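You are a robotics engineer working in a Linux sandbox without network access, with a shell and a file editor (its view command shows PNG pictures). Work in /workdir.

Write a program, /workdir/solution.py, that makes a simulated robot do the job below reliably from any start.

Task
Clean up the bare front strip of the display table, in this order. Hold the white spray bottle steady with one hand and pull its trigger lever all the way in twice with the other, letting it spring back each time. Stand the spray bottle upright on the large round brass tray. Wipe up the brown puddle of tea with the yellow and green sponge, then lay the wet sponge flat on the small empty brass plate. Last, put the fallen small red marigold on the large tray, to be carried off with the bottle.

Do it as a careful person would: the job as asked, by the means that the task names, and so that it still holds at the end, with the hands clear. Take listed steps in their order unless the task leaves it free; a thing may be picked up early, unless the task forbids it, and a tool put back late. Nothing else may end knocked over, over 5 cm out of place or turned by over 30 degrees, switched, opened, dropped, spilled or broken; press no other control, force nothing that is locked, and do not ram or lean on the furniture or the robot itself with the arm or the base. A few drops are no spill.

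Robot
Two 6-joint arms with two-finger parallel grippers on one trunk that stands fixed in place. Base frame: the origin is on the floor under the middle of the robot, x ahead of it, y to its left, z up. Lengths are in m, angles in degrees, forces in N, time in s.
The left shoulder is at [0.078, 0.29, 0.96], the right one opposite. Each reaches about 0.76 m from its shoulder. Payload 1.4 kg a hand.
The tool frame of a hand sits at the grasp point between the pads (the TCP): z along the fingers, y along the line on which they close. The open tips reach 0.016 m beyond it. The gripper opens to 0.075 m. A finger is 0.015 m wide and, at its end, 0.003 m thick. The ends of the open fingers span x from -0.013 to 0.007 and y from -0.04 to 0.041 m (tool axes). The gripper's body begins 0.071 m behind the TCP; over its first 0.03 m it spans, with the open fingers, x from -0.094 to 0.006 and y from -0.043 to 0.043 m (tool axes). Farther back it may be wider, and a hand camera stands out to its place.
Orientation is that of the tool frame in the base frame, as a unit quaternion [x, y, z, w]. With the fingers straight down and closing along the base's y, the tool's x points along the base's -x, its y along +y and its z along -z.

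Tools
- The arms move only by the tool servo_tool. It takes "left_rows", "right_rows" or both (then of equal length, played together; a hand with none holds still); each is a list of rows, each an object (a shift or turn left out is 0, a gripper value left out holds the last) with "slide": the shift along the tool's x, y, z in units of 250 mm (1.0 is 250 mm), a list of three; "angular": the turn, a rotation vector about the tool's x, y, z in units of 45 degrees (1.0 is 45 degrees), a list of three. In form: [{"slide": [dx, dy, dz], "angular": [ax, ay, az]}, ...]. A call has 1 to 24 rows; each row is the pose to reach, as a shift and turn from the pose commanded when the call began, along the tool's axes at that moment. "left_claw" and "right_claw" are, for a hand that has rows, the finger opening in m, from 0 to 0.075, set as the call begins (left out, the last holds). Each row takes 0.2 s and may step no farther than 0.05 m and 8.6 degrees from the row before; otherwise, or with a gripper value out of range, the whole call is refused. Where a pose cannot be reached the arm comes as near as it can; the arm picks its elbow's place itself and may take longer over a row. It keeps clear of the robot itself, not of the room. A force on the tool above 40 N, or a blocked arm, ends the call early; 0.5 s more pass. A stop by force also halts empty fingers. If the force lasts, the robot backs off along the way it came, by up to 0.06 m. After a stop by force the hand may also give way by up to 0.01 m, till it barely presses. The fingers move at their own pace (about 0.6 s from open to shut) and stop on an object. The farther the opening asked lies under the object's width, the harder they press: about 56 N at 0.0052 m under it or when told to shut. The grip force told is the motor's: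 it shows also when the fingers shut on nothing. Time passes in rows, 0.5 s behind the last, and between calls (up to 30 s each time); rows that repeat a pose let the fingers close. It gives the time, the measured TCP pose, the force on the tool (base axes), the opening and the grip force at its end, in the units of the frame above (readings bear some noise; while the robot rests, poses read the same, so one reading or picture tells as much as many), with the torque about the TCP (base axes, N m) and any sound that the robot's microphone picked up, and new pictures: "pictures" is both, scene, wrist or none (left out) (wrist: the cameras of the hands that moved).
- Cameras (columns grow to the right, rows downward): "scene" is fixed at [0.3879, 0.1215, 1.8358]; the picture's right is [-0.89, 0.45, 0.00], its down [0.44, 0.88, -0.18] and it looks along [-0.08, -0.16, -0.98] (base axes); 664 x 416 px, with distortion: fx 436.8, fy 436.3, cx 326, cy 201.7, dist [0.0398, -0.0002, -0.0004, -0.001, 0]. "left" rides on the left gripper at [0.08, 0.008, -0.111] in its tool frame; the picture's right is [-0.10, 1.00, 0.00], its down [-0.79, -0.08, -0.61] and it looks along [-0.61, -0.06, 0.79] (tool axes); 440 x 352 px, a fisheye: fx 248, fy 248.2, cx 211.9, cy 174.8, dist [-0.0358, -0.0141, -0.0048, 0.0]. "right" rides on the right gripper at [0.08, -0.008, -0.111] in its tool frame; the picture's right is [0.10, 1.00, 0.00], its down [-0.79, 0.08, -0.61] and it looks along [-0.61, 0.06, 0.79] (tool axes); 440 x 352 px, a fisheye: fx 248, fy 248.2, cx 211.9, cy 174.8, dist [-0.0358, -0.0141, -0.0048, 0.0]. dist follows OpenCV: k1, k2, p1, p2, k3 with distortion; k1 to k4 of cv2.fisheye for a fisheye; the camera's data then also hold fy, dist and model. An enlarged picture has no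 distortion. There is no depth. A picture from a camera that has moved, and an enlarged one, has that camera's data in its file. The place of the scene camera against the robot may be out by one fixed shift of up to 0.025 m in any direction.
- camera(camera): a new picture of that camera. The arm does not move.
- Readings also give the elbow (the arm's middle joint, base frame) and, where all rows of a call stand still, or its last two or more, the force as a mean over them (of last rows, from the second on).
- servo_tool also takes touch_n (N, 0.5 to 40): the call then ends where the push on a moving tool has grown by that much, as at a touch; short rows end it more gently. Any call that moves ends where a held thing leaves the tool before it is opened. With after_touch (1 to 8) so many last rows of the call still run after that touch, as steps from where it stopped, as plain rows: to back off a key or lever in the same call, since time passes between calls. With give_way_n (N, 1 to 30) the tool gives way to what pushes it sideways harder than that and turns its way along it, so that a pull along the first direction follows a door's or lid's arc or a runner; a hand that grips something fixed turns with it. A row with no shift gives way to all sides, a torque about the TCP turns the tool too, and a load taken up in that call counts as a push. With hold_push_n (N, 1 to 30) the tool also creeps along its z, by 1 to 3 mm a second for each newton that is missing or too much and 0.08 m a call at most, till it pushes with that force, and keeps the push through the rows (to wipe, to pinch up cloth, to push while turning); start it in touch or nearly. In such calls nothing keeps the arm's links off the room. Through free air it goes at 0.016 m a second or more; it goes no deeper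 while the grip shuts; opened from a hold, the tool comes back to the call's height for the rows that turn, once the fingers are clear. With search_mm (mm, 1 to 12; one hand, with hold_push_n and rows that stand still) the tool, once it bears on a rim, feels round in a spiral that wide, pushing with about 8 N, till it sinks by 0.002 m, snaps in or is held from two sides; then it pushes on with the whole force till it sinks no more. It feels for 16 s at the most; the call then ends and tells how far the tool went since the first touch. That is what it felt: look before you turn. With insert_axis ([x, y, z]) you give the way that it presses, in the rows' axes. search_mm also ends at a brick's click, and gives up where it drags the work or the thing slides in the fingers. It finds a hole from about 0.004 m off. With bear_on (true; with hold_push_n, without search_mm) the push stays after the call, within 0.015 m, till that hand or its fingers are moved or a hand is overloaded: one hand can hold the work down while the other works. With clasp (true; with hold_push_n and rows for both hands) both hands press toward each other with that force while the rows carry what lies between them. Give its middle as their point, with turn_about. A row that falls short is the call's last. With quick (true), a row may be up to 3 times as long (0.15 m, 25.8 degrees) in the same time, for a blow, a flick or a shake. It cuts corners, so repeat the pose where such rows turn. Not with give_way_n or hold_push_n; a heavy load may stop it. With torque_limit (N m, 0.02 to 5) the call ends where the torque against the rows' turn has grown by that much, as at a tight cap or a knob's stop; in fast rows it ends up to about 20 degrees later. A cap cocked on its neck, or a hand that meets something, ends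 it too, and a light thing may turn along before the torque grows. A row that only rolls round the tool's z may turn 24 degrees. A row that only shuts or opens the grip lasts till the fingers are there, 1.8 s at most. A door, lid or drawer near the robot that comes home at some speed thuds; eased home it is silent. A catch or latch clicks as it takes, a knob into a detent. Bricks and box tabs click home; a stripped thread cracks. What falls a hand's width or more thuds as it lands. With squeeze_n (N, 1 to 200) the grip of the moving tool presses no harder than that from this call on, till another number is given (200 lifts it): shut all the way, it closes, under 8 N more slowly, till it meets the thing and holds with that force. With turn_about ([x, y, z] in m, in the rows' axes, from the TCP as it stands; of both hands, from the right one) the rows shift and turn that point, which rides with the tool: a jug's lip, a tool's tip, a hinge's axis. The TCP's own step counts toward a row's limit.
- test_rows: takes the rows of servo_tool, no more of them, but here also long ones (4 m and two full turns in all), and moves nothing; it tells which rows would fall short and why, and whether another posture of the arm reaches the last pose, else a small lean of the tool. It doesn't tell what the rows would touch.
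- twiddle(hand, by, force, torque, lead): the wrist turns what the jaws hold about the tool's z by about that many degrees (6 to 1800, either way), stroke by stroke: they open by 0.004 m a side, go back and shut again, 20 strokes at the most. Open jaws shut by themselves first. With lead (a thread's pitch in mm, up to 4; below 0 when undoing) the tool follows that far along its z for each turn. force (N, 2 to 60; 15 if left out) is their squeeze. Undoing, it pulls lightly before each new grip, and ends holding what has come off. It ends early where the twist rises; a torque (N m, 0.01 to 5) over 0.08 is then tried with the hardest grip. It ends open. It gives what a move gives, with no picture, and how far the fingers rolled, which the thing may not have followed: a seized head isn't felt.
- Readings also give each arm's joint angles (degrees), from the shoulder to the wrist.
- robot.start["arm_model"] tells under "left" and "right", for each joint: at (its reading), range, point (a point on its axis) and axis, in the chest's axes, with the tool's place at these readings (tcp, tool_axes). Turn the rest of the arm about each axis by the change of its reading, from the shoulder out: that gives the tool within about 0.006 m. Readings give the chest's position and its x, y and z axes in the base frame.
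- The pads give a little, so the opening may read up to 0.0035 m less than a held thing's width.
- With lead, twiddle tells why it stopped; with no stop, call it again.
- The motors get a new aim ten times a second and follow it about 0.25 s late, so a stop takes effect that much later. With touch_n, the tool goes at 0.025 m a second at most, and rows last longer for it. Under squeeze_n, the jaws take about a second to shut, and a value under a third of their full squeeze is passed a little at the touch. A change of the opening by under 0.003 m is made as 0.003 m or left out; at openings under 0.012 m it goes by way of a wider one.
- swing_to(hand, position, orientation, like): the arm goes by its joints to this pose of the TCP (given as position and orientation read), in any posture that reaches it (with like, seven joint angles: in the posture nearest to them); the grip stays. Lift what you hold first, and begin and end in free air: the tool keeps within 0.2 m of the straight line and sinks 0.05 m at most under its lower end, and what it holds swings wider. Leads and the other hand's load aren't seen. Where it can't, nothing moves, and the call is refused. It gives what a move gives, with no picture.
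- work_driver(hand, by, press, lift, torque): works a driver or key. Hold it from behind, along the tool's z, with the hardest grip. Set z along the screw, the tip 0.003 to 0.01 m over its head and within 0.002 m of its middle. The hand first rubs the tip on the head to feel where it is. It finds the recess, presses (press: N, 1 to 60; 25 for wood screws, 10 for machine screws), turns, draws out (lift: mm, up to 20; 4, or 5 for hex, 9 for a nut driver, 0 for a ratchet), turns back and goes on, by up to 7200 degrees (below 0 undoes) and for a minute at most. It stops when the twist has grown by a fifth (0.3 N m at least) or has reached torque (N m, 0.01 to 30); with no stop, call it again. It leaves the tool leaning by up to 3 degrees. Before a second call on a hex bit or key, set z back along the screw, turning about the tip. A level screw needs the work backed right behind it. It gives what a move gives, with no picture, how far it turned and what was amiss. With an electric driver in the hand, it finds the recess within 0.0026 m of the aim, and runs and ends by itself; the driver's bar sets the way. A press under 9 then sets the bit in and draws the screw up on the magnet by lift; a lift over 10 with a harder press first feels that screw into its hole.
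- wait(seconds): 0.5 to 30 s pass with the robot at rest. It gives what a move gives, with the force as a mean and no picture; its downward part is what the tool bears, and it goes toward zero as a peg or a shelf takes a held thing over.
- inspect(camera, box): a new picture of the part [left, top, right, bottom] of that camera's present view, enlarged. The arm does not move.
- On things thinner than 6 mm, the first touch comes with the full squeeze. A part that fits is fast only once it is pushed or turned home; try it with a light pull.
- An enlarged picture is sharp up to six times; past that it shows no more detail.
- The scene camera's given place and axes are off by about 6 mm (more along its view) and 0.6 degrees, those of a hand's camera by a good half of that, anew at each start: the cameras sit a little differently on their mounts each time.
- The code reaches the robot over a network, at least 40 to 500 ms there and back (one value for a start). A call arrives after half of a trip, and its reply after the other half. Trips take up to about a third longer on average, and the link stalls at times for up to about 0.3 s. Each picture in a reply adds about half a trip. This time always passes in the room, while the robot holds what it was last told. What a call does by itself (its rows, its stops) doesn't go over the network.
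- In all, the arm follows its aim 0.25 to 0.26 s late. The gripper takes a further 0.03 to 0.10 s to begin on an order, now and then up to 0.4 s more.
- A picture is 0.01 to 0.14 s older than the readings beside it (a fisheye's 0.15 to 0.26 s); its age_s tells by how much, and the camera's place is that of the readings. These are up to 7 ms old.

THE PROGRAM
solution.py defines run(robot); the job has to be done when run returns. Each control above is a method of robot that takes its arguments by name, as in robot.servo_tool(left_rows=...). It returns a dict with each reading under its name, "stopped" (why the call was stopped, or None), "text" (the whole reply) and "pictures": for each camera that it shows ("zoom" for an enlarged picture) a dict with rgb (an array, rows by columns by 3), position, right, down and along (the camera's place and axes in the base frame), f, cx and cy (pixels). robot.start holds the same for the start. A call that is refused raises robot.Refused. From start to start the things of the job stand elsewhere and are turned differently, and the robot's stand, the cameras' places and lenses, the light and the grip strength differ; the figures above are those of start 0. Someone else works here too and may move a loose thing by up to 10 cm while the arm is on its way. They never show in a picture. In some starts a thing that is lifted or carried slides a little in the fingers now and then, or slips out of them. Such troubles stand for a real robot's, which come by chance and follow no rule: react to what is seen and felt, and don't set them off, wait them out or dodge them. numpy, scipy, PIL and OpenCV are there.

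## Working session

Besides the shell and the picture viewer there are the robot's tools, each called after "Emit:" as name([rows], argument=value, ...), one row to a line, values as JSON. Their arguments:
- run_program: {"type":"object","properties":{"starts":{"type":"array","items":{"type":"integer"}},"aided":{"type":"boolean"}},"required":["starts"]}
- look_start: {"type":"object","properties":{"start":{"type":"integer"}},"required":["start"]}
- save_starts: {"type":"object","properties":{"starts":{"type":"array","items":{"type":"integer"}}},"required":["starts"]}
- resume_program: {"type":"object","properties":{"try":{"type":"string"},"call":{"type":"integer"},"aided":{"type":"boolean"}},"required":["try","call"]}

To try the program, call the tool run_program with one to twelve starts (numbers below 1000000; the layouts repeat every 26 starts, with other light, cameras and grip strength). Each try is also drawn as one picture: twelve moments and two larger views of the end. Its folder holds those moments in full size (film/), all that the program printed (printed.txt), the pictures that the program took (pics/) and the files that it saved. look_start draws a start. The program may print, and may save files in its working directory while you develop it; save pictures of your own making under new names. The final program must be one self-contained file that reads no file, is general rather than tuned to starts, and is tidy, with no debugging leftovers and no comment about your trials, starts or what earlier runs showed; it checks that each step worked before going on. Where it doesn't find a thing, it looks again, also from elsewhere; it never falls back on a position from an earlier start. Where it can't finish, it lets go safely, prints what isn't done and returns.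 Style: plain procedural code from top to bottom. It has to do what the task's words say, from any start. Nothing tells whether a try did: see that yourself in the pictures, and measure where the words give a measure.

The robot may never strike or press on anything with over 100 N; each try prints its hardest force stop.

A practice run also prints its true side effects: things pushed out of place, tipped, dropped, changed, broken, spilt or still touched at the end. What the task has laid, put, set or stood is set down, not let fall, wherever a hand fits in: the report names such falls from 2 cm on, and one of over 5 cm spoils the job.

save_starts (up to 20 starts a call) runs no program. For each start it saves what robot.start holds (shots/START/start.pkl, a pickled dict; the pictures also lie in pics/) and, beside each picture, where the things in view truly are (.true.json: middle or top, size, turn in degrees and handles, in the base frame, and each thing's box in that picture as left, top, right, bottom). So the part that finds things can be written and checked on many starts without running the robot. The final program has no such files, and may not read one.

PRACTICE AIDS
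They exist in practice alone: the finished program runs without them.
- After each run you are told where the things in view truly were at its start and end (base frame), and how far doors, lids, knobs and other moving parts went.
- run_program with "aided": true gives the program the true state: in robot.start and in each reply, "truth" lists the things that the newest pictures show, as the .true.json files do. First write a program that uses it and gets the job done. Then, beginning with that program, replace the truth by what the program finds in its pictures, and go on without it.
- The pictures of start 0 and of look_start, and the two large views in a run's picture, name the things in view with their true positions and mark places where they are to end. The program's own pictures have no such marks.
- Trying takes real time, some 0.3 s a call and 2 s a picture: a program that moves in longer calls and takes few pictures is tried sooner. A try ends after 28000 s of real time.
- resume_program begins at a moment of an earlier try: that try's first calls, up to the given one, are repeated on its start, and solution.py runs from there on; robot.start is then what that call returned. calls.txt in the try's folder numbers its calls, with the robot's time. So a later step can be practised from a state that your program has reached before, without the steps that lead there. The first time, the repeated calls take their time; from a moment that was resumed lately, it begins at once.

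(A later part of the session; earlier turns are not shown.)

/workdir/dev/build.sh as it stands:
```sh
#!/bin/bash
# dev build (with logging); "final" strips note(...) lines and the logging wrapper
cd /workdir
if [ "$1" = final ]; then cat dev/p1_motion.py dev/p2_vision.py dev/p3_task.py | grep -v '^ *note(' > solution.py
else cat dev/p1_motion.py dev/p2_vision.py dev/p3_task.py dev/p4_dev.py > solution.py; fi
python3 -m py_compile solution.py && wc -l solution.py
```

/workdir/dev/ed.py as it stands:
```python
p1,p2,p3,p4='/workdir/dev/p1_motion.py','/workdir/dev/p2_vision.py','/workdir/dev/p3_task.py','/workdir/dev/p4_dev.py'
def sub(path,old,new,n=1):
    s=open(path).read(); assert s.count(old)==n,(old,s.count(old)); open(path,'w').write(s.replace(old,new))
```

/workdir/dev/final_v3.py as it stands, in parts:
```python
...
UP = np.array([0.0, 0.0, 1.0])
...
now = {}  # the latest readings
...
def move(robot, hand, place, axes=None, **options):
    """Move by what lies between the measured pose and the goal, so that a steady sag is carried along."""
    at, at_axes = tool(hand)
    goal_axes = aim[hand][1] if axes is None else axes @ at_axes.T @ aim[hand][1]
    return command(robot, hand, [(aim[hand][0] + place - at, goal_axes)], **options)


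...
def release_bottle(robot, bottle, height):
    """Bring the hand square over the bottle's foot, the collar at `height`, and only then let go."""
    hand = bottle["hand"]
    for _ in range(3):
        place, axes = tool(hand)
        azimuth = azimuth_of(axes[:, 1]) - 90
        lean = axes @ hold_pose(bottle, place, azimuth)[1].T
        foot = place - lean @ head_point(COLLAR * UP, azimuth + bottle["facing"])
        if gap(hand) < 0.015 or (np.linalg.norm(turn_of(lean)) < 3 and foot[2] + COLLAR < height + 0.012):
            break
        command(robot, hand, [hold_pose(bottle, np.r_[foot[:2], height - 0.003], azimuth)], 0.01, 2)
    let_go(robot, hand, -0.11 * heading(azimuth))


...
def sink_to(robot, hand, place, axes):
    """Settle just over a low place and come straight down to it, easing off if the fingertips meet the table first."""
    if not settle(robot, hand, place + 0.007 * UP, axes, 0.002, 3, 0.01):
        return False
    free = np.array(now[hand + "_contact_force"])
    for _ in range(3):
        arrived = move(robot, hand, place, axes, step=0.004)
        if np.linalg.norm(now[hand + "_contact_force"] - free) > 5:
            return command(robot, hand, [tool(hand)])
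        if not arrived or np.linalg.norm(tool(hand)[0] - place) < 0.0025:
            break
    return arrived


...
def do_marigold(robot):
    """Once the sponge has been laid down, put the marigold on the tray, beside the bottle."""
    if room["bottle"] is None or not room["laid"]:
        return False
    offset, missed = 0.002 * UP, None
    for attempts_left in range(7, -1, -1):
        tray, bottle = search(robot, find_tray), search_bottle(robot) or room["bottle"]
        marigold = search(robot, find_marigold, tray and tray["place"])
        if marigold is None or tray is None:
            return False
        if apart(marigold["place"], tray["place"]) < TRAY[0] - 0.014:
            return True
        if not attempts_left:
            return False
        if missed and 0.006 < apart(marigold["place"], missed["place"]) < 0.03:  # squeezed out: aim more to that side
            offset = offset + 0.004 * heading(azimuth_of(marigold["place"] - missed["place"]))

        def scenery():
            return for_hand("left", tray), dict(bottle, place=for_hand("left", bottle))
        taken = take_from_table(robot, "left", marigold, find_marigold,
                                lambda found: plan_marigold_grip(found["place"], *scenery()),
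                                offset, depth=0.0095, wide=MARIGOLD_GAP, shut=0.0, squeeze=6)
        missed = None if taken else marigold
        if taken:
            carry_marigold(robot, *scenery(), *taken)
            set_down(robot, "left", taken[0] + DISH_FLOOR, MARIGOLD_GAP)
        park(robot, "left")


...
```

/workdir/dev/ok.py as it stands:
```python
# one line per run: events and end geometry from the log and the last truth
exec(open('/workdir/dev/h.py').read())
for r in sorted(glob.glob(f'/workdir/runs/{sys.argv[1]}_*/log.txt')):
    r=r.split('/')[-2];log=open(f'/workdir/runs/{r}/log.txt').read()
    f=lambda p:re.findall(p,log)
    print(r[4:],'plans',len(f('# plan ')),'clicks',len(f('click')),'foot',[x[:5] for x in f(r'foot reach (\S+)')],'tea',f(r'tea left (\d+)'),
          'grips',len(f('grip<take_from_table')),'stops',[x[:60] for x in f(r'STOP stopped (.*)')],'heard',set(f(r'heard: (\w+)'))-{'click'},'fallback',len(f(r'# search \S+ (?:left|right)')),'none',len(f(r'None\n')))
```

```bash
cd /workdir; python3 - <<'E'
exec(open('/workdir/dev/ed.py').read())
sub(p3,'''    free = np.array(now[hand + "_contact_force"])
    for _ in range(3):
        arrived = move(robot, hand, place, axes, step=0.004)
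        if np.linalg.norm(now[hand + "_contact_force"] - free) > 5:
''','''    for _ in range(3):
        arrived = move(robot, hand, place, axes, step=0.004)
        force = now[hand + "_contact_force"]
        if force[2] > 5 or np.linalg.norm(force) > 15:
''')
sub(p3,'offset, missed = 0.002 * UP, None','offset, missed = -0.004 * UP, None')
sub(p3,'depth=0.0095','depth=0.019')
E
dev/build.sh
```

```text
1511 solution.py
```

Emit:
run_program(starts=[2025,2015,505,2008,2026,2028,517,511], aided=true)

```text
start 2025: the program ran to its end; ended at 193 s after 169 calls; force stops 0; side effects: none; picture: runs/066_start2025/film.png
truly, at the start (base frame, m): spray bottle middle [0.5, -0.038, 0.885], turned -90.0 degrees; spray bottle trigger middle [0.5, -0.001, 0.975], turned to -0.0 degrees (shut 0.0, open 20.0); large brass tray middle [0.432, 0.326, 0.76], turned -141.0 degrees; sponge middle [0.385, -0.043, 0.766]; empty brass plate middle [0.416, -0.26, 0.758], turned -18.0 degrees; red marigold middle [0.563, 0.04, 0.762], turned -111.0 degrees; carousel switch middle [0.674, -0.429, 0.802], turned to -0.0 degrees (shut 0.0, open 24.0); umbrella switch middle [0.674, -0.382, 0.802], turned to -0.0 degrees (shut 0.0, open 24.0); lights switch middle [0.675, -0.476, 0.802], turned to 24.0 degrees (shut 0.0, open 24.0)
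truly, at the end (base frame, m): spray bottle middle [0.427, 0.336, 0.889], turned -27.0 degrees; spray bottle trigger middle [0.394, 0.352, 0.979], turned to -0.0 degrees (shut 0.0, open 20.0); large brass tray middle [0.432, 0.326, 0.76], turned -141.0 degrees; sponge middle [0.418, -0.261, 0.77]; empty brass plate middle [0.416, -0.26, 0.758], turned -18.0 degrees; red marigold middle [0.393, 0.266, 0.766], turned -46.0 degrees
truly, parts that move: spray bottle trigger turns from 0 (shut) to 20 (open) degrees: -0 at the start, -0 to 20 on the way, -0 at the end; carousel switch turns from 0 (shut) to 24 (open) degrees: -0 at the start, -0 to -0 on the way, -0 at the end; umbrella switch turns from 0 (shut) to 24 (open) degrees: -0 at the start, -0 to -0 on the way, -0 at the end; lights switch turns from 0 (shut) to 24 (open) degrees: 24 at the start, 24 to 24 on the way, 24 at the end; blue-frocked doll rider turns from -70 (shut) to 70 (open) degrees: -0 at the start, -0 to -0 on the way, -0 at the end; rose-frocked doll rider turns from -70 (shut) to 70 (open) degrees: -0 at the start, -0 to -0 on the way, -0 at the end; umbrella ride canopy turns from 0 (shut) to 360 (open) degrees: -0 at the start, -0 to -0 on the way, -0 at the end; canopy tassel turns from -60 (shut) to 60 (open) degrees: 0 at the start, 0 to 0 on the way, 0 at the end
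The whole job is done.

start 2015: the program ran to its end; ended at 223 s after 172 calls; force stops 0; side effects: none; picture: runs/066_start2015/film.png
truly, at the start (base frame, m): spray bottle middle [0.491, -0.118, 0.885], turned 100.0 degrees; spray bottle trigger middle [0.498, -0.154, 0.975], turned to -0.0 degrees (shut 0.0, open 20.0); large brass tray middle [0.44, 0.307, 0.76], turned 150.0 degrees; sponge middle [0.343, -0.12, 0.766]; empty brass plate middle [0.384, -0.275, 0.758], turned 85.0 degrees; red marigold middle [0.547, -0.017, 0.762], turned -142.0 degrees; clay dancer figurine middle [0.641, 0.337, 0.823], turned 2.0 degrees
truly, at the end (base frame, m): spray bottle middle [0.442, 0.308, 0.889], turned 149.0 degrees; spray bottle trigger middle [0.473, 0.29, 0.979], turned to -0.0 degrees (shut 0.0, open 20.0); large brass tray middle [0.44, 0.307, 0.76], turned 150.0 degrees; sponge middle [0.389, -0.273, 0.77]; empty brass plate middle [0.384, -0.275, 0.758], turned 85.0 degrees; red marigold middle [0.402, 0.25, 0.766], turned -56.0 degrees
truly, parts that move: spray bottle trigger turns from 0 (shut) to 20 (open) degrees: -0 at the start, -0 to 20 on the way, -0 at the end; rose-frocked doll rider turns from -70 (shut) to 70 (open) degrees: -0 at the start, -0 to -0 on the way, -0 at the end; blue-frocked doll rider turns from -70 (shut) to 70 (open) degrees: -0 at the start, -0 to -0 on the way, -0 at the end; canopy tassel turns from -60 (shut) to 60 (open) degrees: 0 at the start, 0 to 0 on the way, 0 at the end; canopy tassel turns from -60 (shut) to 60 (open) degrees: 0 at the start, 0 to 0 on the way, 0 at the end; canopy tassel turns from -60 (shut) to 60 (open) degrees: 0 at the start, 0 to 0 on the way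, 0 at the end; umbrella ride canopy turns from 0 (shut) to 360 (open) degrees: -0 at the start, -0 to -0 on the way, -0 at the end; swing switch turns from 0 (shut) to 24 (open) degrees: -0 at the start, -0 to -0 on the way, -0 at the end
The whole job is done.

start 505: the program ran to its end; ended at 302 s after 203 calls; force stops 0; side effects: none; picture: runs/066_start505/film.png
truly, at the start (base frame, m): spray bottle middle [0.583, -0.057, 0.885], turned -178.0 degrees; spray bottle trigger middle [0.62, -0.055, 0.975], turned to -0.0 degrees (shut 0.0, open 20.0); large brass tray middle [0.494, 0.349, 0.76], turned -172.0 degrees; sponge middle [0.455, -0.109, 0.766]; empty brass plate middle [0.478, -0.334, 0.758], turned 114.0 degrees; red marigold middle [0.537, 0.125, 0.762], turned 38.0 degrees; yellow sari doll middle [0.697, 0.001, 0.841], turned 90.0 degrees
truly, at the end (base frame, m): spray bottle middle [0.497, 0.321, 0.889], turned 161.0 degrees; spray bottle trigger middle [0.532, 0.309, 0.979], turned to -0.0 degrees (shut 0.0, open 20.0); large brass tray middle [0.495, 0.351, 0.76], turned -172.0 degrees; sponge middle [0.484, -0.333, 0.77]; empty brass plate middle [0.478, -0.334, 0.758], turned 114.0 degrees; red marigold middle [0.515, 0.427, 0.766], turned 53.0 degrees
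truly, parts that move: spray bottle trigger turns from 0 (shut) to 20 (open) degrees: -0 at the start, -0 to 20 on the way, -0 at the end; rose-frocked doll rider turns from -70 (shut) to 70 (open) degrees: -0 at the start, -0 to -0 on the way, -0 at the end; canopy tassel turns from -60 (shut) to 60 (open) degrees: 0 at the start, 0 to 0 on the way, 0 at the end; canopy tassel turns from -60 (shut) to 60 (open) degrees: 0 at the start, 0 to 0 on the way, 0 at the end; swing switch turns from 0 (shut) to 24 (open) degrees: -0 at the start, -0 to -0 on the way, -0 at the end; blue-frocked doll rider turns from -70 (shut) to 70 (open) degrees: -0 at the start, -0 to -0 on the way, -0 at the end; canopy tassel turns from -60 (shut) to 60 (open) degrees: 0 at the start, 0 to 0 on the way, 0 at the end; canopy tassel turns from -60 (shut) to 60 (open) degrees: 0 at the start, 0 to 0 on the way, 0 at the end
The whole job is done.

start 2008: the program ran to its end; ended at 279 s after 190 calls; force stops 0; side effects: none; picture: runs/066_start2008/film.png
truly, at the start (base frame, m): spray bottle middle [0.473, -0.026, 0.885], turned 29.0 degrees; spray bottle trigger middle [0.441, -0.044, 0.975], turned to -0.0 degrees (shut 0.0, open 20.0); large brass tray middle [0.415, 0.302, 0.76], turned -3.0 degrees; sponge middle [0.355, -0.05, 0.766]; empty brass plate middle [0.416, -0.277, 0.758], turned 169.0 degrees; red marigold middle [0.466, 0.141, 0.762], turned -131.0 degrees; yellow sari doll middle [0.642, 0.018, 0.841], turned 90.0 degrees; clay dancer figurine middle [0.591, 0.387, 0.823], turned 2.0 degrees; small potted plant middle [0.623, -0.197, 0.825], turned -90.0 degrees
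truly, at the end (base frame, m): spray bottle middle [0.426, 0.317, 0.889], turned -31.0 degrees; spray bottle trigger middle [0.395, 0.335, 0.979], turned to -0.0 degrees (shut 0.0, open 20.0); large brass tray middle [0.415, 0.302, 0.76], turned -3.0 degrees; sponge middle [0.422, -0.277, 0.77]; empty brass plate middle [0.416, -0.277, 0.758], turned 169.0 degrees; red marigold middle [0.387, 0.225, 0.766], turned -51.0 degrees
truly, parts that move: spray bottle trigger turns from 0 (shut) to 20 (open) degrees: -0 at the start, -0 to 20 on the way, -0 at the end; swing switch turns from 0 (shut) to 24 (open) degrees: -0 at the start, -0 to -0 on the way, -0 at the end; canopy tassel turns from -60 (shut) to 60 (open) degrees: 0 at the start, 0 to 0 on the way, -0 at the end; rose-frocked doll rider turns from -70 (shut) to 70 (open) degrees: -0 at the start, -0 to -0 on the way, -0 at the end; umbrella switch turns from 0 (shut) to 24 (open) degrees: -0 at the start, -0 to -0 on the way, -0 at the end; canopy tassel turns from -60 (shut) to 60 (open) degrees: 0 at the start, 0 to 0 on the way, 0 at the end; blue-frocked doll rider turns from -70 (shut) to 70 (open) degrees: -0 at the start, -0 to -0 on the way, -0 at the end; canopy tassel turns from -60 (shut) to 60 (open) degrees: 0 at the start, 0 to 0 on the way, 0 at the end
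The whole job is done.

start 2026: the program ran to its end; ended at 238 s after 203 calls; force stops 0; side effects: none; picture: runs/066_start2026/film.png
truly, at the start (base frame, m): spray bottle middle [0.596, -0.125, 0.885], turned 17.0 degrees; spray bottle trigger middle [0.56, -0.135, 0.975], turned to -0.0 degrees (shut 0.0, open 20.0); large brass tray middle [0.494, 0.254, 0.76], turned 91.0 degrees; sponge middle [0.44, -0.096, 0.766]; empty brass plate middle [0.475, -0.286, 0.758], turned -41.0 degrees; red marigold middle [0.65, 0.013, 0.762], turned -105.0 degrees
truly, at the end (base frame, m): spray bottle middle [0.503, 0.263, 0.889], turned -34.0 degrees; spray bottle trigger middle [0.473, 0.284, 0.979], turned to -0.0 degrees (shut 0.0, open 20.0); large brass tray middle [0.494, 0.254, 0.76], turned 91.0 degrees; sponge middle [0.481, -0.286, 0.77]; empty brass plate middle [0.475, -0.286, 0.758], turned -41.0 degrees; red marigold middle [0.468, 0.191, 0.766], turned -29.0 degrees
truly, parts that move: spray bottle trigger turns from 0 (shut) to 20 (open) degrees: -0 at the start, -0 to 20 on the way, -0 at the end; swing switch turns from 0 (shut) to 24 (open) degrees: -0 at the start, -0 to -0 on the way, -0 at the end; umbrella switch turns from 0 (shut) to 24 (open) degrees: -0 at the start, -0 to -0 on the way, -0 at the end; canopy tassel turns from -60 (shut) to 60 (open) degrees: 0 at the start, 0 to 0 on the way, 0 at the end; rose-frocked doll rider turns from -70 (shut) to 70 (open) degrees: -0 at the start, -0 to -0 on the way, -0 at the end; blonde doll's right arm turns from 0 (shut) to 130 (open) degrees: 61.5 at the start, 61.5 to 61.5 on the way, 61.5 at the end; blonde doll's left arm turns from 0 (shut) to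 130 (open) degrees: 6 at the start, 6 to 6 on the way, 6 at the end; canopy tassel turns from -60 (shut) to 60 (open) degrees: 0 at the start, 0 to 0 on the way, 0 at the end
The whole job is done.

start 2028: the program ran to its end; ended at 360 s after 216 calls; force stops 0; side effects: none; picture: runs/066_start2028/film.png
truly, at the start (base frame, m): spray bottle middle [0.498, -0.168, 0.885], turned -97.0 degrees; spray bottle trigger middle [0.503, -0.131, 0.975], turned to -0.0 degrees (shut 0.0, open 20.0); large brass tray middle [0.441, 0.246, 0.76], turned 166.0 degrees; sponge middle [0.392, -0.143, 0.766]; empty brass plate middle [0.41, -0.361, 0.758], turned -59.0 degrees; red marigold middle [0.413, 0.058, 0.762], turned -113.0 degrees
truly, at the end (base frame, m): spray bottle middle [0.453, 0.246, 0.889], turned 140.0 degrees; large brass tray middle [0.441, 0.246, 0.76], turned 166.0 degrees; sponge middle [0.41, -0.362, 0.77]; empty brass plate middle [0.41, -0.361, 0.758], turned -59.0 degrees; red marigold middle [0.392, 0.188, 0.766], turned -27.0 degrees
truly, parts that move: spray bottle trigger turns from 0 (shut) to 20 (open) degrees: -0 at the start, -0 to 20 on the way, -0 at the end; swing switch turns from 0 (shut) to 24 (open) degrees: -0 at the start, -0 to -0 on the way, -0 at the end; umbrella switch turns from 0 (shut) to 24 (open) degrees: -0 at the start, -0 to -0 on the way, -0 at the end; carousel switch turns from 0 (shut) to 24 (open) degrees: -0 at the start, -0 to -0 on the way, -0 at the end; lights switch turns from 0 (shut) to 24 (open) degrees: 24 at the start, 24 to 24 on the way, 24 at the end; blonde doll's left arm turns from 0 (shut) to 130 (open) degrees: 6 at the start, 6 to 6 on the way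, 6 at the end; blonde doll's right arm turns from 0 (shut) to 130 (open) degrees: 61.5 at the start, 61.5 to 61.5 on the way, 61.5 at the end; rose-frocked doll rider turns from -70 (shut) to 70 (open) degrees: -0 at the start, -0 to -0 on the way, -0 at the end
The whole job is done.

start 517: the program ran to its end; ended at 254 s after 174 calls; force stops 0; side effects: none; picture: runs/066_start517/film.png
truly, at the start (base frame, m): spray bottle middle [0.5, -0.038, 0.885], turned -90.0 degrees; spray bottle trigger middle [0.5, -0.001, 0.975], turned to -0.0 degrees (shut 0.0, open 20.0); large brass tray middle [0.432, 0.326, 0.76], turned -141.0 degrees; sponge middle [0.385, -0.043, 0.766]; empty brass plate middle [0.416, -0.26, 0.758], turned -18.0 degrees; red marigold middle [0.563, 0.04, 0.762], turned -111.0 degrees; carousel switch middle [0.674, -0.429, 0.802], turned to -0.0 degrees (shut 0.0, open 24.0); umbrella switch middle [0.674, -0.382, 0.802], turned to -0.0 degrees (shut 0.0, open 24.0); lights switch middle [0.675, -0.476, 0.802], turned to 24.0 degrees (shut 0.0, open 24.0)
truly, at the end (base frame, m): spray bottle middle [0.43, 0.334, 0.889], turned -29.0 degrees; spray bottle trigger middle [0.398, 0.352, 0.979], turned to -0.0 degrees (shut 0.0, open 20.0); large brass tray middle [0.432, 0.326, 0.76], turned -141.0 degrees; sponge middle [0.42, -0.262, 0.77]; empty brass plate middle [0.416, -0.26, 0.758], turned -18.0 degrees; red marigold middle [0.395, 0.265, 0.766], turned -22.0 degrees
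truly, parts that move: spray bottle trigger turns from 0 (shut) to 20 (open) degrees: -0 at the start, -0 to 20 on the way, -0 at the end; carousel switch turns from 0 (shut) to 24 (open) degrees: -0 at the start, -0 to -0 on the way, -0 at the end; umbrella switch turns from 0 (shut) to 24 (open) degrees: -0 at the start, -0 to -0 on the way, -0 at the end; lights switch turns from 0 (shut) to 24 (open) degrees: 24 at the start, 24 to 24 on the way, 24 at the end; blue-frocked doll rider turns from -70 (shut) to 70 (open) degrees: -0 at the start, -0 to -0 on the way, -0 at the end; rose-frocked doll rider turns from -70 (shut) to 70 (open) degrees: -0 at the start, -0 to -0 on the way, -0 at the end; umbrella ride canopy turns from 0 (shut) to 360 (open) degrees: -0 at the start, -0 to -0 on the way, -0 at the end; canopy tassel turns from -60 (shut) to 60 (open) degrees: 0 at the start, 0 to 0 on the way, 0 at the end
The whole job is done.

start 511: the program ran to its end; ended at 273 s after 176 calls; force stops 0; side effects: none; picture: runs/066_start511/film.png
truly, at the start (base frame, m): spray bottle middle [0.529, -0.022, 0.885], turned -5.0 degrees; spray bottle trigger middle [0.492, -0.019, 0.975], turned to -0.0 degrees (shut 0.0, open 20.0); large brass tray middle [0.393, 0.281, 0.76], turned -8.0 degrees; sponge middle [0.349, -0.099, 0.766]; empty brass plate middle [0.441, -0.254, 0.758], turned -170.0 degrees; red marigold middle [0.479, 0.06, 0.762], turned -166.0 degrees; yellow sari doll middle [0.66, 0.001, 0.841], turned 90.0 degrees; small potted plant middle [0.641, -0.214, 0.825], turned -90.0 degrees; umbrella switch middle [0.674, -0.432, 0.802], turned to -0.0 degrees (shut 0.0, open 24.0)
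truly, at the end (base frame, m): spray bottle middle [0.398, 0.296, 0.889], turned -34.0 degrees; large brass tray middle [0.393, 0.281, 0.76], turned -8.0 degrees; sponge middle [0.445, -0.254, 0.77]; empty brass plate middle [0.441, -0.254, 0.758], turned -170.0 degrees; red marigold middle [0.37, 0.212, 0.766], turned -75.0 degrees
truly, parts that move: spray bottle trigger turns from 0 (shut) to 20 (open) degrees: -0 at the start, -0 to 20 on the way, -0 at the end; umbrella switch turns from 0 (shut) to 24 (open) degrees: -0 at the start, -0 to -0 on the way, -0 at the end; canopy tassel turns from -60 (shut) to 60 (open) degrees: 0 at the start, 0 to 0 on the way, 0 at the end; rose-frocked doll rider turns from -70 (shut) to 70 (open) degrees: -0 at the start, -0 to -0 on the way, -0 at the end; blue-frocked doll rider turns from -70 (shut) to 70 (open) degrees: -0 at the start, -0 to -0 on the way, -0 at the end; canopy tassel turns from -60 (shut) to 60 (open) degrees: 0 at the start, 0 to 0 on the way, 0 at the end; canopy tassel turns from -60 (shut) to 60 (open) degrees: 0 at the start, 0 to 0 on the way, 0 at the end; umbrella ride canopy turns from 0 (shut) to 360 (open) degrees: -0 at the start, -0 to -0 on the way, -0 at the end
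The whole job is done.
```

```bash
cd /workdir; python3 dev/ok.py 066; for r in runs/066_*; do echo $r; awk '/# closer/{n++} {a[NR]=$0} /# closer/{last=NR} END{for(i=last;i<=NR;i++) print a[i]}' $r/log.txt | grep -E "grip<take|note<take|note<set|look<carry|sink_to<" | cut -c1-190; done
```

```text
start2008 plans 1 clicks 2 foot ['0.063', '0.063'] tea ['22', '0'] grips 2 stops [] heard set() fallback 0 none 0
start2015 plans 1 clicks 2 foot ['0.054', '0.054'] tea ['0'] grips 2 stops [] heard set() fallback 0 none 0
start2025 plans 1 clicks 2 foot ['0.058', '0.058'] tea ['0'] grips 2 stops [] heard set() fallback 0 none 0
start2026 plans 2 clicks 2 foot ['0.062', '0.062'] tea ['0'] grips 3 stops ['in row 1 (right hand): the held thing left the tool; the com'] heard set() fallback 0 none 0
start2028 plans 2 clicks 2 foot ['0.061', '0.061'] tea ['9'] grips 2 stops [] heard set() fallback 0 none 1
start505 plans 2 clicks 2 foot ['0.455', '0.070', '0.070'] tea ['0'] grips 2 stops ['in row 6 (left hand): the held thing left the tool; the comm'] heard set() fallback 0 none 0
start511 plans 1 clicks 2 foot ['0.062', '0.062'] tea ['0'] grips 2 stops [] heard set() fallback 0 none 0
start517 plans 1 clicks 2 foot ['0.057', '0.057'] tea ['0'] grips 2 stops [] heard set() fallback 0 none 0
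runs/066_start2008
155 sink_to<take_from_table l n2 at [0.4685 0.1346 0.7797] err [ 3.5 -0.3  3.6] sag [ 1 -2  6] az -22.5 p 49.4 r 0.1 F [-0.7, 0.4, 2.8] gap 0.056 0.1
156 sink_to<take_from_table l n2 at [0.4664 0.1333 0.7761] err [ 1.4 -1.6  0. ] sag [ 2 -4  6] az -22.7 p 49.5 r 0.0 F [-2.8, 2.2, 3.2] gap 0.056 0.1
157 note<take_from_table camera left T:red m [0.466, 0.141, 0.762] y-131.0 t0 z0.75
158 grip<take_from_table l n10 at [0.4666 0.1338 0.7761] err [0.2 0.5 0. ] sag [ 2 -3  6] az -22.7 p 49.5 r 0.0 F [-0.8, 1.0, 2.2] gap 0.0246 3.8
161 note<take_from_table camera left T:red m [0.463, 0.141, 0.802] y-132.0 t1 z0.79
164 look<carry_marigold camera left T:red m [0.368, 0.17, 0.817] y-50.0 t3 z0.804
170 note<set_down camera scene T:red m [0.387, 0.224, 0.767] y-51.0 t4 z0.754
runs/066_start2015
141 sink_to<take_from_table l n2 at [ 0.5418 -0.0244  0.7801] err [-1.5  0.4  0.5] sag [ 1 -3  3] az -23.8 p 50.2 r 0.0 F [2.9, -2.5, -0.4] gap 0.0557 0.0
142 note<take_from_table camera left T:red m [0.547, -0.017, 0.762] y-142.0 t0 z0.75
143 grip<take_from_table l n10 at [ 0.5418 -0.0242  0.7801] err [0.  0.2 0. ] sag [ 1 -3  3] az -23.8 p 50.2 r 0.1 F [-0.2, 0.8, 0.5] gap 0.0238 5.6
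146 note<take_from_table camera left T:red m [0.548, -0.019, 0.801] y-141.0 t1 z0.788
148 look<carry_marigold camera left T:red m [0.379, 0.19, 0.82] y-57.0 t3 z0.807
153 note<set_down camera scene T:red m [0.403, 0.249, 0.77] y-56.0 t3 z0.757
runs/066_start2025
136 sink_to<take_from_table l n2 at [0.5664 0.0391 0.766 ] err [ 1.  -0.2  2.3] sag [0 1 9] az -6.5 p 49.8 r -0.2 F [-2.6, 1.8, 1.3] gap 0.056 0.2
137 sink_to<take_from_table l n1 at [0.5663 0.0387 0.7639] err [ 0.9 -0.6  0.2] sag [1 0 9] az -6.7 p 49.8 r 0.0 F [-7.6, 4.8, 2.7] gap 0.056 0.1
138 note<take_from_table camera left T:red m [0.563, 0.04, 0.762] y-111.0 t0 z0.75
139 grip<take_from_table l n10 at [0.5675 0.0381 0.7631] err [ 1.2 -0.6 -0.8] sag [2 0 9] az -7.0 p 49.5 r 0.0 F [-1.0, 0.9, 0.9] gap 0.0239 6.0
142 note<take_from_table camera left T:red m [0.562, 0.037, 0.802] y-113.0 t1 z0.79
145 look<carry_marigold camera left T:red m [0.365, 0.205, 0.805] y-44.0 t4 z0.791
150 note<set_down camera scene T:red m [0.393, 0.267, 0.766] y-46.0 t4 z0.753
runs/066_start2026
169 sink_to<take_from_table l n2 at [0.6501 0.0102 0.7698] err [-0.6  0.1 -1. ] sag [-2 -3  5] az -26.3 p 40.5 r 0.1 F [-7.3, 3.0, 1.5] gap 0.0559 0.1
170 note<take_from_table camera left T:red m [0.65, 0.013, 0.762] y-105.0 t0 z0.75
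171 grip<take_from_table l n10 at [0.6529 0.0097 0.772 ] err [ 2.8 -0.5  2.2] sag [ 1 -3  8] az -26.4 p 39.7 r 0.0 F [-3.1, 1.6, 1.3] gap 0.024 6.7
174 note<take_from_table camera left T:red m [0.646, 0.014, 0.796] y-105.0 t1 z0.783
178 look<carry_marigold camera left T:red m [0.443, 0.136, 0.81] y-28.0 t1 z0.798
184 note<set_down camera scene T:red m [0.468, 0.191, 0.766] y-29.0 t1 z0.754
runs/066_start2028
183 sink_to<take_from_table l n3 at [0.3377 0.1068 0.7777] err [0.1 1.2 0. ] sag [ 4 -1  4] az -34.8 p 49.7 r 0.0 F [0.0, -0.7, 3.4] gap 0.0559 0.1
184 note<take_from_table camera left T:red m [0.339, 0.116, 0.762] y-116.0 t0 z0.75
185 grip<take_from_table l n10 at [0.3364 0.1068 0.7764] err [-1.3  0.  -1.3] sag [ 3 -1  3] az -35.2 p 50.1 r 0.0 F [-1.8, 1.6, 1.2] gap 0.0252 4.7
188 note<take_from_table camera left T:red m [0.339, 0.115, 0.802] y-112.0 t0 z0.79
190 look<carry_marigold camera left T:red m [0.361, 0.132, 0.817] y-27.0 t4 z0.804
196 note<set_down camera scene T:red m [0.392, 0.188, 0.768] y-27.0 t3 z0.754
runs/066_start505
166 sink_to<take_from_table l n2 at [0.5298 0.1159 0.7927] err [-2.3  1.2 -2. ] sag [ 0 -2  5] az -21.7 p 50.6 r 0.0 F [-3.2, 0.7, 2.1] gap 0.056 0.1
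167 sink_to<take_from_table l n1 at [0.5303 0.1155 0.7928] err [-1.7  0.7 -1.9] sag [-2 -2  3] az -21.7 p 50.5 r 0.1 F [-4.5, 1.2, 1.5] gap 0.056 0.0
168 sink_to<take_from_table l n1 at [0.5331 0.1147 0.7944] err [ 1.1 -0.1 -0.3] sag [-1 -2  3] az -21.8 p 49.9 r 0.1 F [-4.7, 1.3, 1.0] gap 0.056 0.0
169 note<take_from_table camera left T:red m [0.537, 0.125, 0.762] y38.0 t0 z0.75
170 grip<take_from_table l n10 at [0.5336 0.1137 0.7952] err [ 0.5 -1.   0.8] sag [ 0 -3  4] az -21.8 p 49.7 r 0.0 F [-0.7, 0.3, 1.0] gap 0.025 3.7
173 note<take_from_table camera left T:red m [0.534, 0.125, 0.799] y41.0 t1 z0.787
179 look<carry_marigold camera left T:red m [0.453, 0.405, 0.812] y53.0 t5 z0.798
184 note<set_down camera scene T:red m [0.514, 0.426, 0.766] y53.0 t5 z0.753
runs/066_start511
141 sink_to<take_from_table l n2 at [0.4819 0.057  0.7698] err [ 0.9 -0.   3. ] sag [-2  5  4] az -30.1 p 49.8 r 0.1 F [-5.2, 2.5, 2.6] gap 0.0558 0.1
142 sink_to<take_from_table l n1 at [0.4827 0.0554 0.7672] err [ 1.6 -1.6  0.4] sag [0 4 5] az -30.1 p 49.6 r 0.1 F [-3.7, 2.5, 0.6] gap 0.0558 0.0
143 note<take_from_table camera left T:red m [0.479, 0.06, 0.762] y-166.0 t0 z0.75
144 grip<take_from_table l n10 at [0.483  0.0555 0.767 ] err [ 0.3  0.1 -0.2] sag [0 4 4] az -30.1 p 49.6 r 0.1 F [-2.5, 1.7, 1.4] gap 0.0257 4.8
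147 note<take_from_table camera left T:red m [0.476, 0.06, 0.802] y-166.0 t1 z0.789
150 look<carry_marigold camera left T:red m [0.347, 0.147, 0.805] y-75.0 t3 z0.792
156 note<set_down camera scene T:red m [0.37, 0.213, 0.766] y-75.0 t3 z0.753
runs/066_start517
140 sink_to<take_from_table l n2 at [0.566  0.0365 0.7659] err [ 0.6 -1.5  3.3] sag [-2  1  4] az -26.9 p 50.0 r -0.2 F [-6.5, 4.4, 2.4] gap 0.0558 0.0
141 sink_to<take_from_table l n1 at [0.57   0.0352 0.7679] err [ 4.6 -2.8  5.3] sag [ 3 -2  9] az -27.3 p 48.7 r 0.0 F [-0.4, 0.4, 2.0] gap 0.0558 0.1
142 sink_to<take_from_table l n2 at [0.5688 0.0366 0.7653] err [ 3.3 -1.4  2.7] sag [ 6 -3 12] az -27.1 p 49.1 r 0.1 F [0.6, -0.4, 3.3] gap 0.0558 0.3
143 note<take_from_table camera left T:red m [0.563, 0.04, 0.762] y-111.0 t0 z0.75
144 grip<take_from_table l n10 at [0.5657 0.038  0.7615] err [-3.1  1.4 -3.8] sag [ 3 -2  8] az -27.1 p 49.9 r 0.2 F [-0.7, 0.7, 2.8] gap 0.0238 6.6
147 note<take_from_table camera left T:red m [0.562, 0.038, 0.801] y-109.0 t1 z0.789
150 look<carry_marigold camera left T:red m [0.366, 0.206, 0.803] y-21.0 t5 z0.789
155 note<set_down camera scene T:red m [0.395, 0.266, 0.766] y-21.0 t4 z0.753
```

```bash
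cd /workdir; ls runs | wc -l; ls runs/063_start2025; head -5 runs/063_start2025/calls.txt | cut -c1-300; grep -l "left the tool" runs/*/calls.txt | wc -l; grep -H "left the tool" runs/*/calls.txt | cut -c6-200 | tail -50
```

```text
274
calls.txt
film
film.png
pics
printed.txt
solution.py
1 5.3 s servo_tool
2 5.3 s camera
3 6.6 s servo_tool
4 6.6 s camera
5 8.0 s servo_tool
0
```

```bash
cd /workdir; ls runs/*/log.txt | wc -l; grep -H "left the tool" runs/*/log.txt | sed -E 's/runs.//; s/.log.txt:/ /; s/ at \[.*STOP/ /' | cut -c1-120; echo; for f in runs/*/log.txt; do awk -v f=$f '/carry_marigold|# route/{m=1} m && /settle<carry l/ && / gap (-?0\.00|0\.0 |-0\.0 )/{print f, $0; exit}' $f; done | cut -c1-200
```

```text
209
018_start106 48 lead_bottle<carry_to_tray l n24  stopped in row 9 (left hand): the held thing left the tool; the command
021_start112 84 grip<take_from_table r n10  stopped in row 3 (right hand): the held thing left the tool; the commanded p
022_start116 54 lead_bottle<carry_to_tray l n24  stopped in row 7 (left hand): the held thing left the tool; the command
024_start137 82 grip<take_from_table r n10  stopped in row 3 (right hand): the held thing left the tool; the commanded p
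024_start138 76 grip<take_from_table r n10  stopped in row 2 (right hand): the held thing left the tool; the commanded p
026_start146 55 lead_bottle<carry_to_tray l n24  stopped in row 7 (left hand): the held thing left the tool; the command
028_start141 79 grip<take_from_table r n10  stopped in row 2 (right hand): the held thing left the tool; the commanded p
029_start152 51 lead_bottle<carry_to_tray l n24  stopped in row 8 (left hand): the held thing left the tool; the command
030_start168 139 settle<carry l n4  stopped in row 4 (left hand): the held thing left the tool; the commanded pose is no
031_start175 77 lead_bottle<carry_to_tray l n24  stopped in row 7 (left hand): the held thing left the tool; the command
031_start179 84 grip<take_from_table r n10  stopped in row 3 (right hand): the held thing left the tool; the commanded p
038_start261 53 lead_bottle<carry_to_tray l n24  stopped in row 7 (left hand): the held thing left the tool; the command
038_start261 110 grip<take_from_table r n10  stopped in row 2 (right hand): the held thing left the tool; the commanded 
038_start290 131 grip<take_from_table r n10  stopped in row 2 (right hand): the held thing left the tool; the commanded 
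039_start202 134 grip<take_from_table r n10  stopped in row 2 (right hand): the held thing left the tool; the commanded 
051_start1009 50 lead_bottle<carry_to_tray l n24  stopped in row 8 (left hand): the held thing left the tool; the comman
051_start418 89 grip<take_from_table r n10  stopped in row 3 (right hand): the held thing left the tool; the commanded p
051_start427 52 lead_bottle<carry_to_tray l n24  stopped in row 8 (left hand): the held thing left the tool; the command
052_start427 48 lead_bottle<carry_to_tray l n24  stopped in row 8 (left hand): the held thing left the tool; the command
052_start479 74 grip<take_from_table r n10  stopped in row 2 (right hand): the held thing left the tool; the commanded p
052_start489 53 lead_bottle<carry_to_tray l n24  stopped in row 7 (left hand): the held thing left the tool; the command
052_start489 79 lead_bottle<carry_to_tray l n24  stopped in row 7 (left hand): the held thing left the tool; the command
052_start489 131 grip<take_from_table r n10  stopped in row 2 (right hand): the held thing left the tool; the commanded 
053_start500 90 settle<carry r n18  stopped in row 17 (right hand): the held thing left the tool; the commanded pose is 
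054_start512 55 lead_bottle<carry_to_tray l n24  stopped in row 15 (left hand): the held thing left the tool; the comman
055_start523 86 grip<take_from_table r n10  stopped in row 6 (right hand): the held thing left the tool; the commanded p
059_start2008 66 lead_bottle<carry_to_tray l n24  stopped in row 5 (left hand): the held thing left the tool; the comman
066_start2026 117 grip<take_from_table r n10  stopped in row 1 (right hand): the held thing left the tool; the commanded
066_start505 56 lead_bottle<carry_to_tray l n24  stopped in row 6 (left hand): the held thing left the tool; the command

runs/030_start168/log.txt 139 settle<carry l n4 at [0.4204 0.1964 0.7842] err [-1.6 -0.8 -8.3] sag [ 3  0 -2] az 60.2 p 50.3 r 1.1 F [-0.5, -0.3, 0.5] gap 0.0 12.2 STOP stopped in row 4 (left hand): t
```

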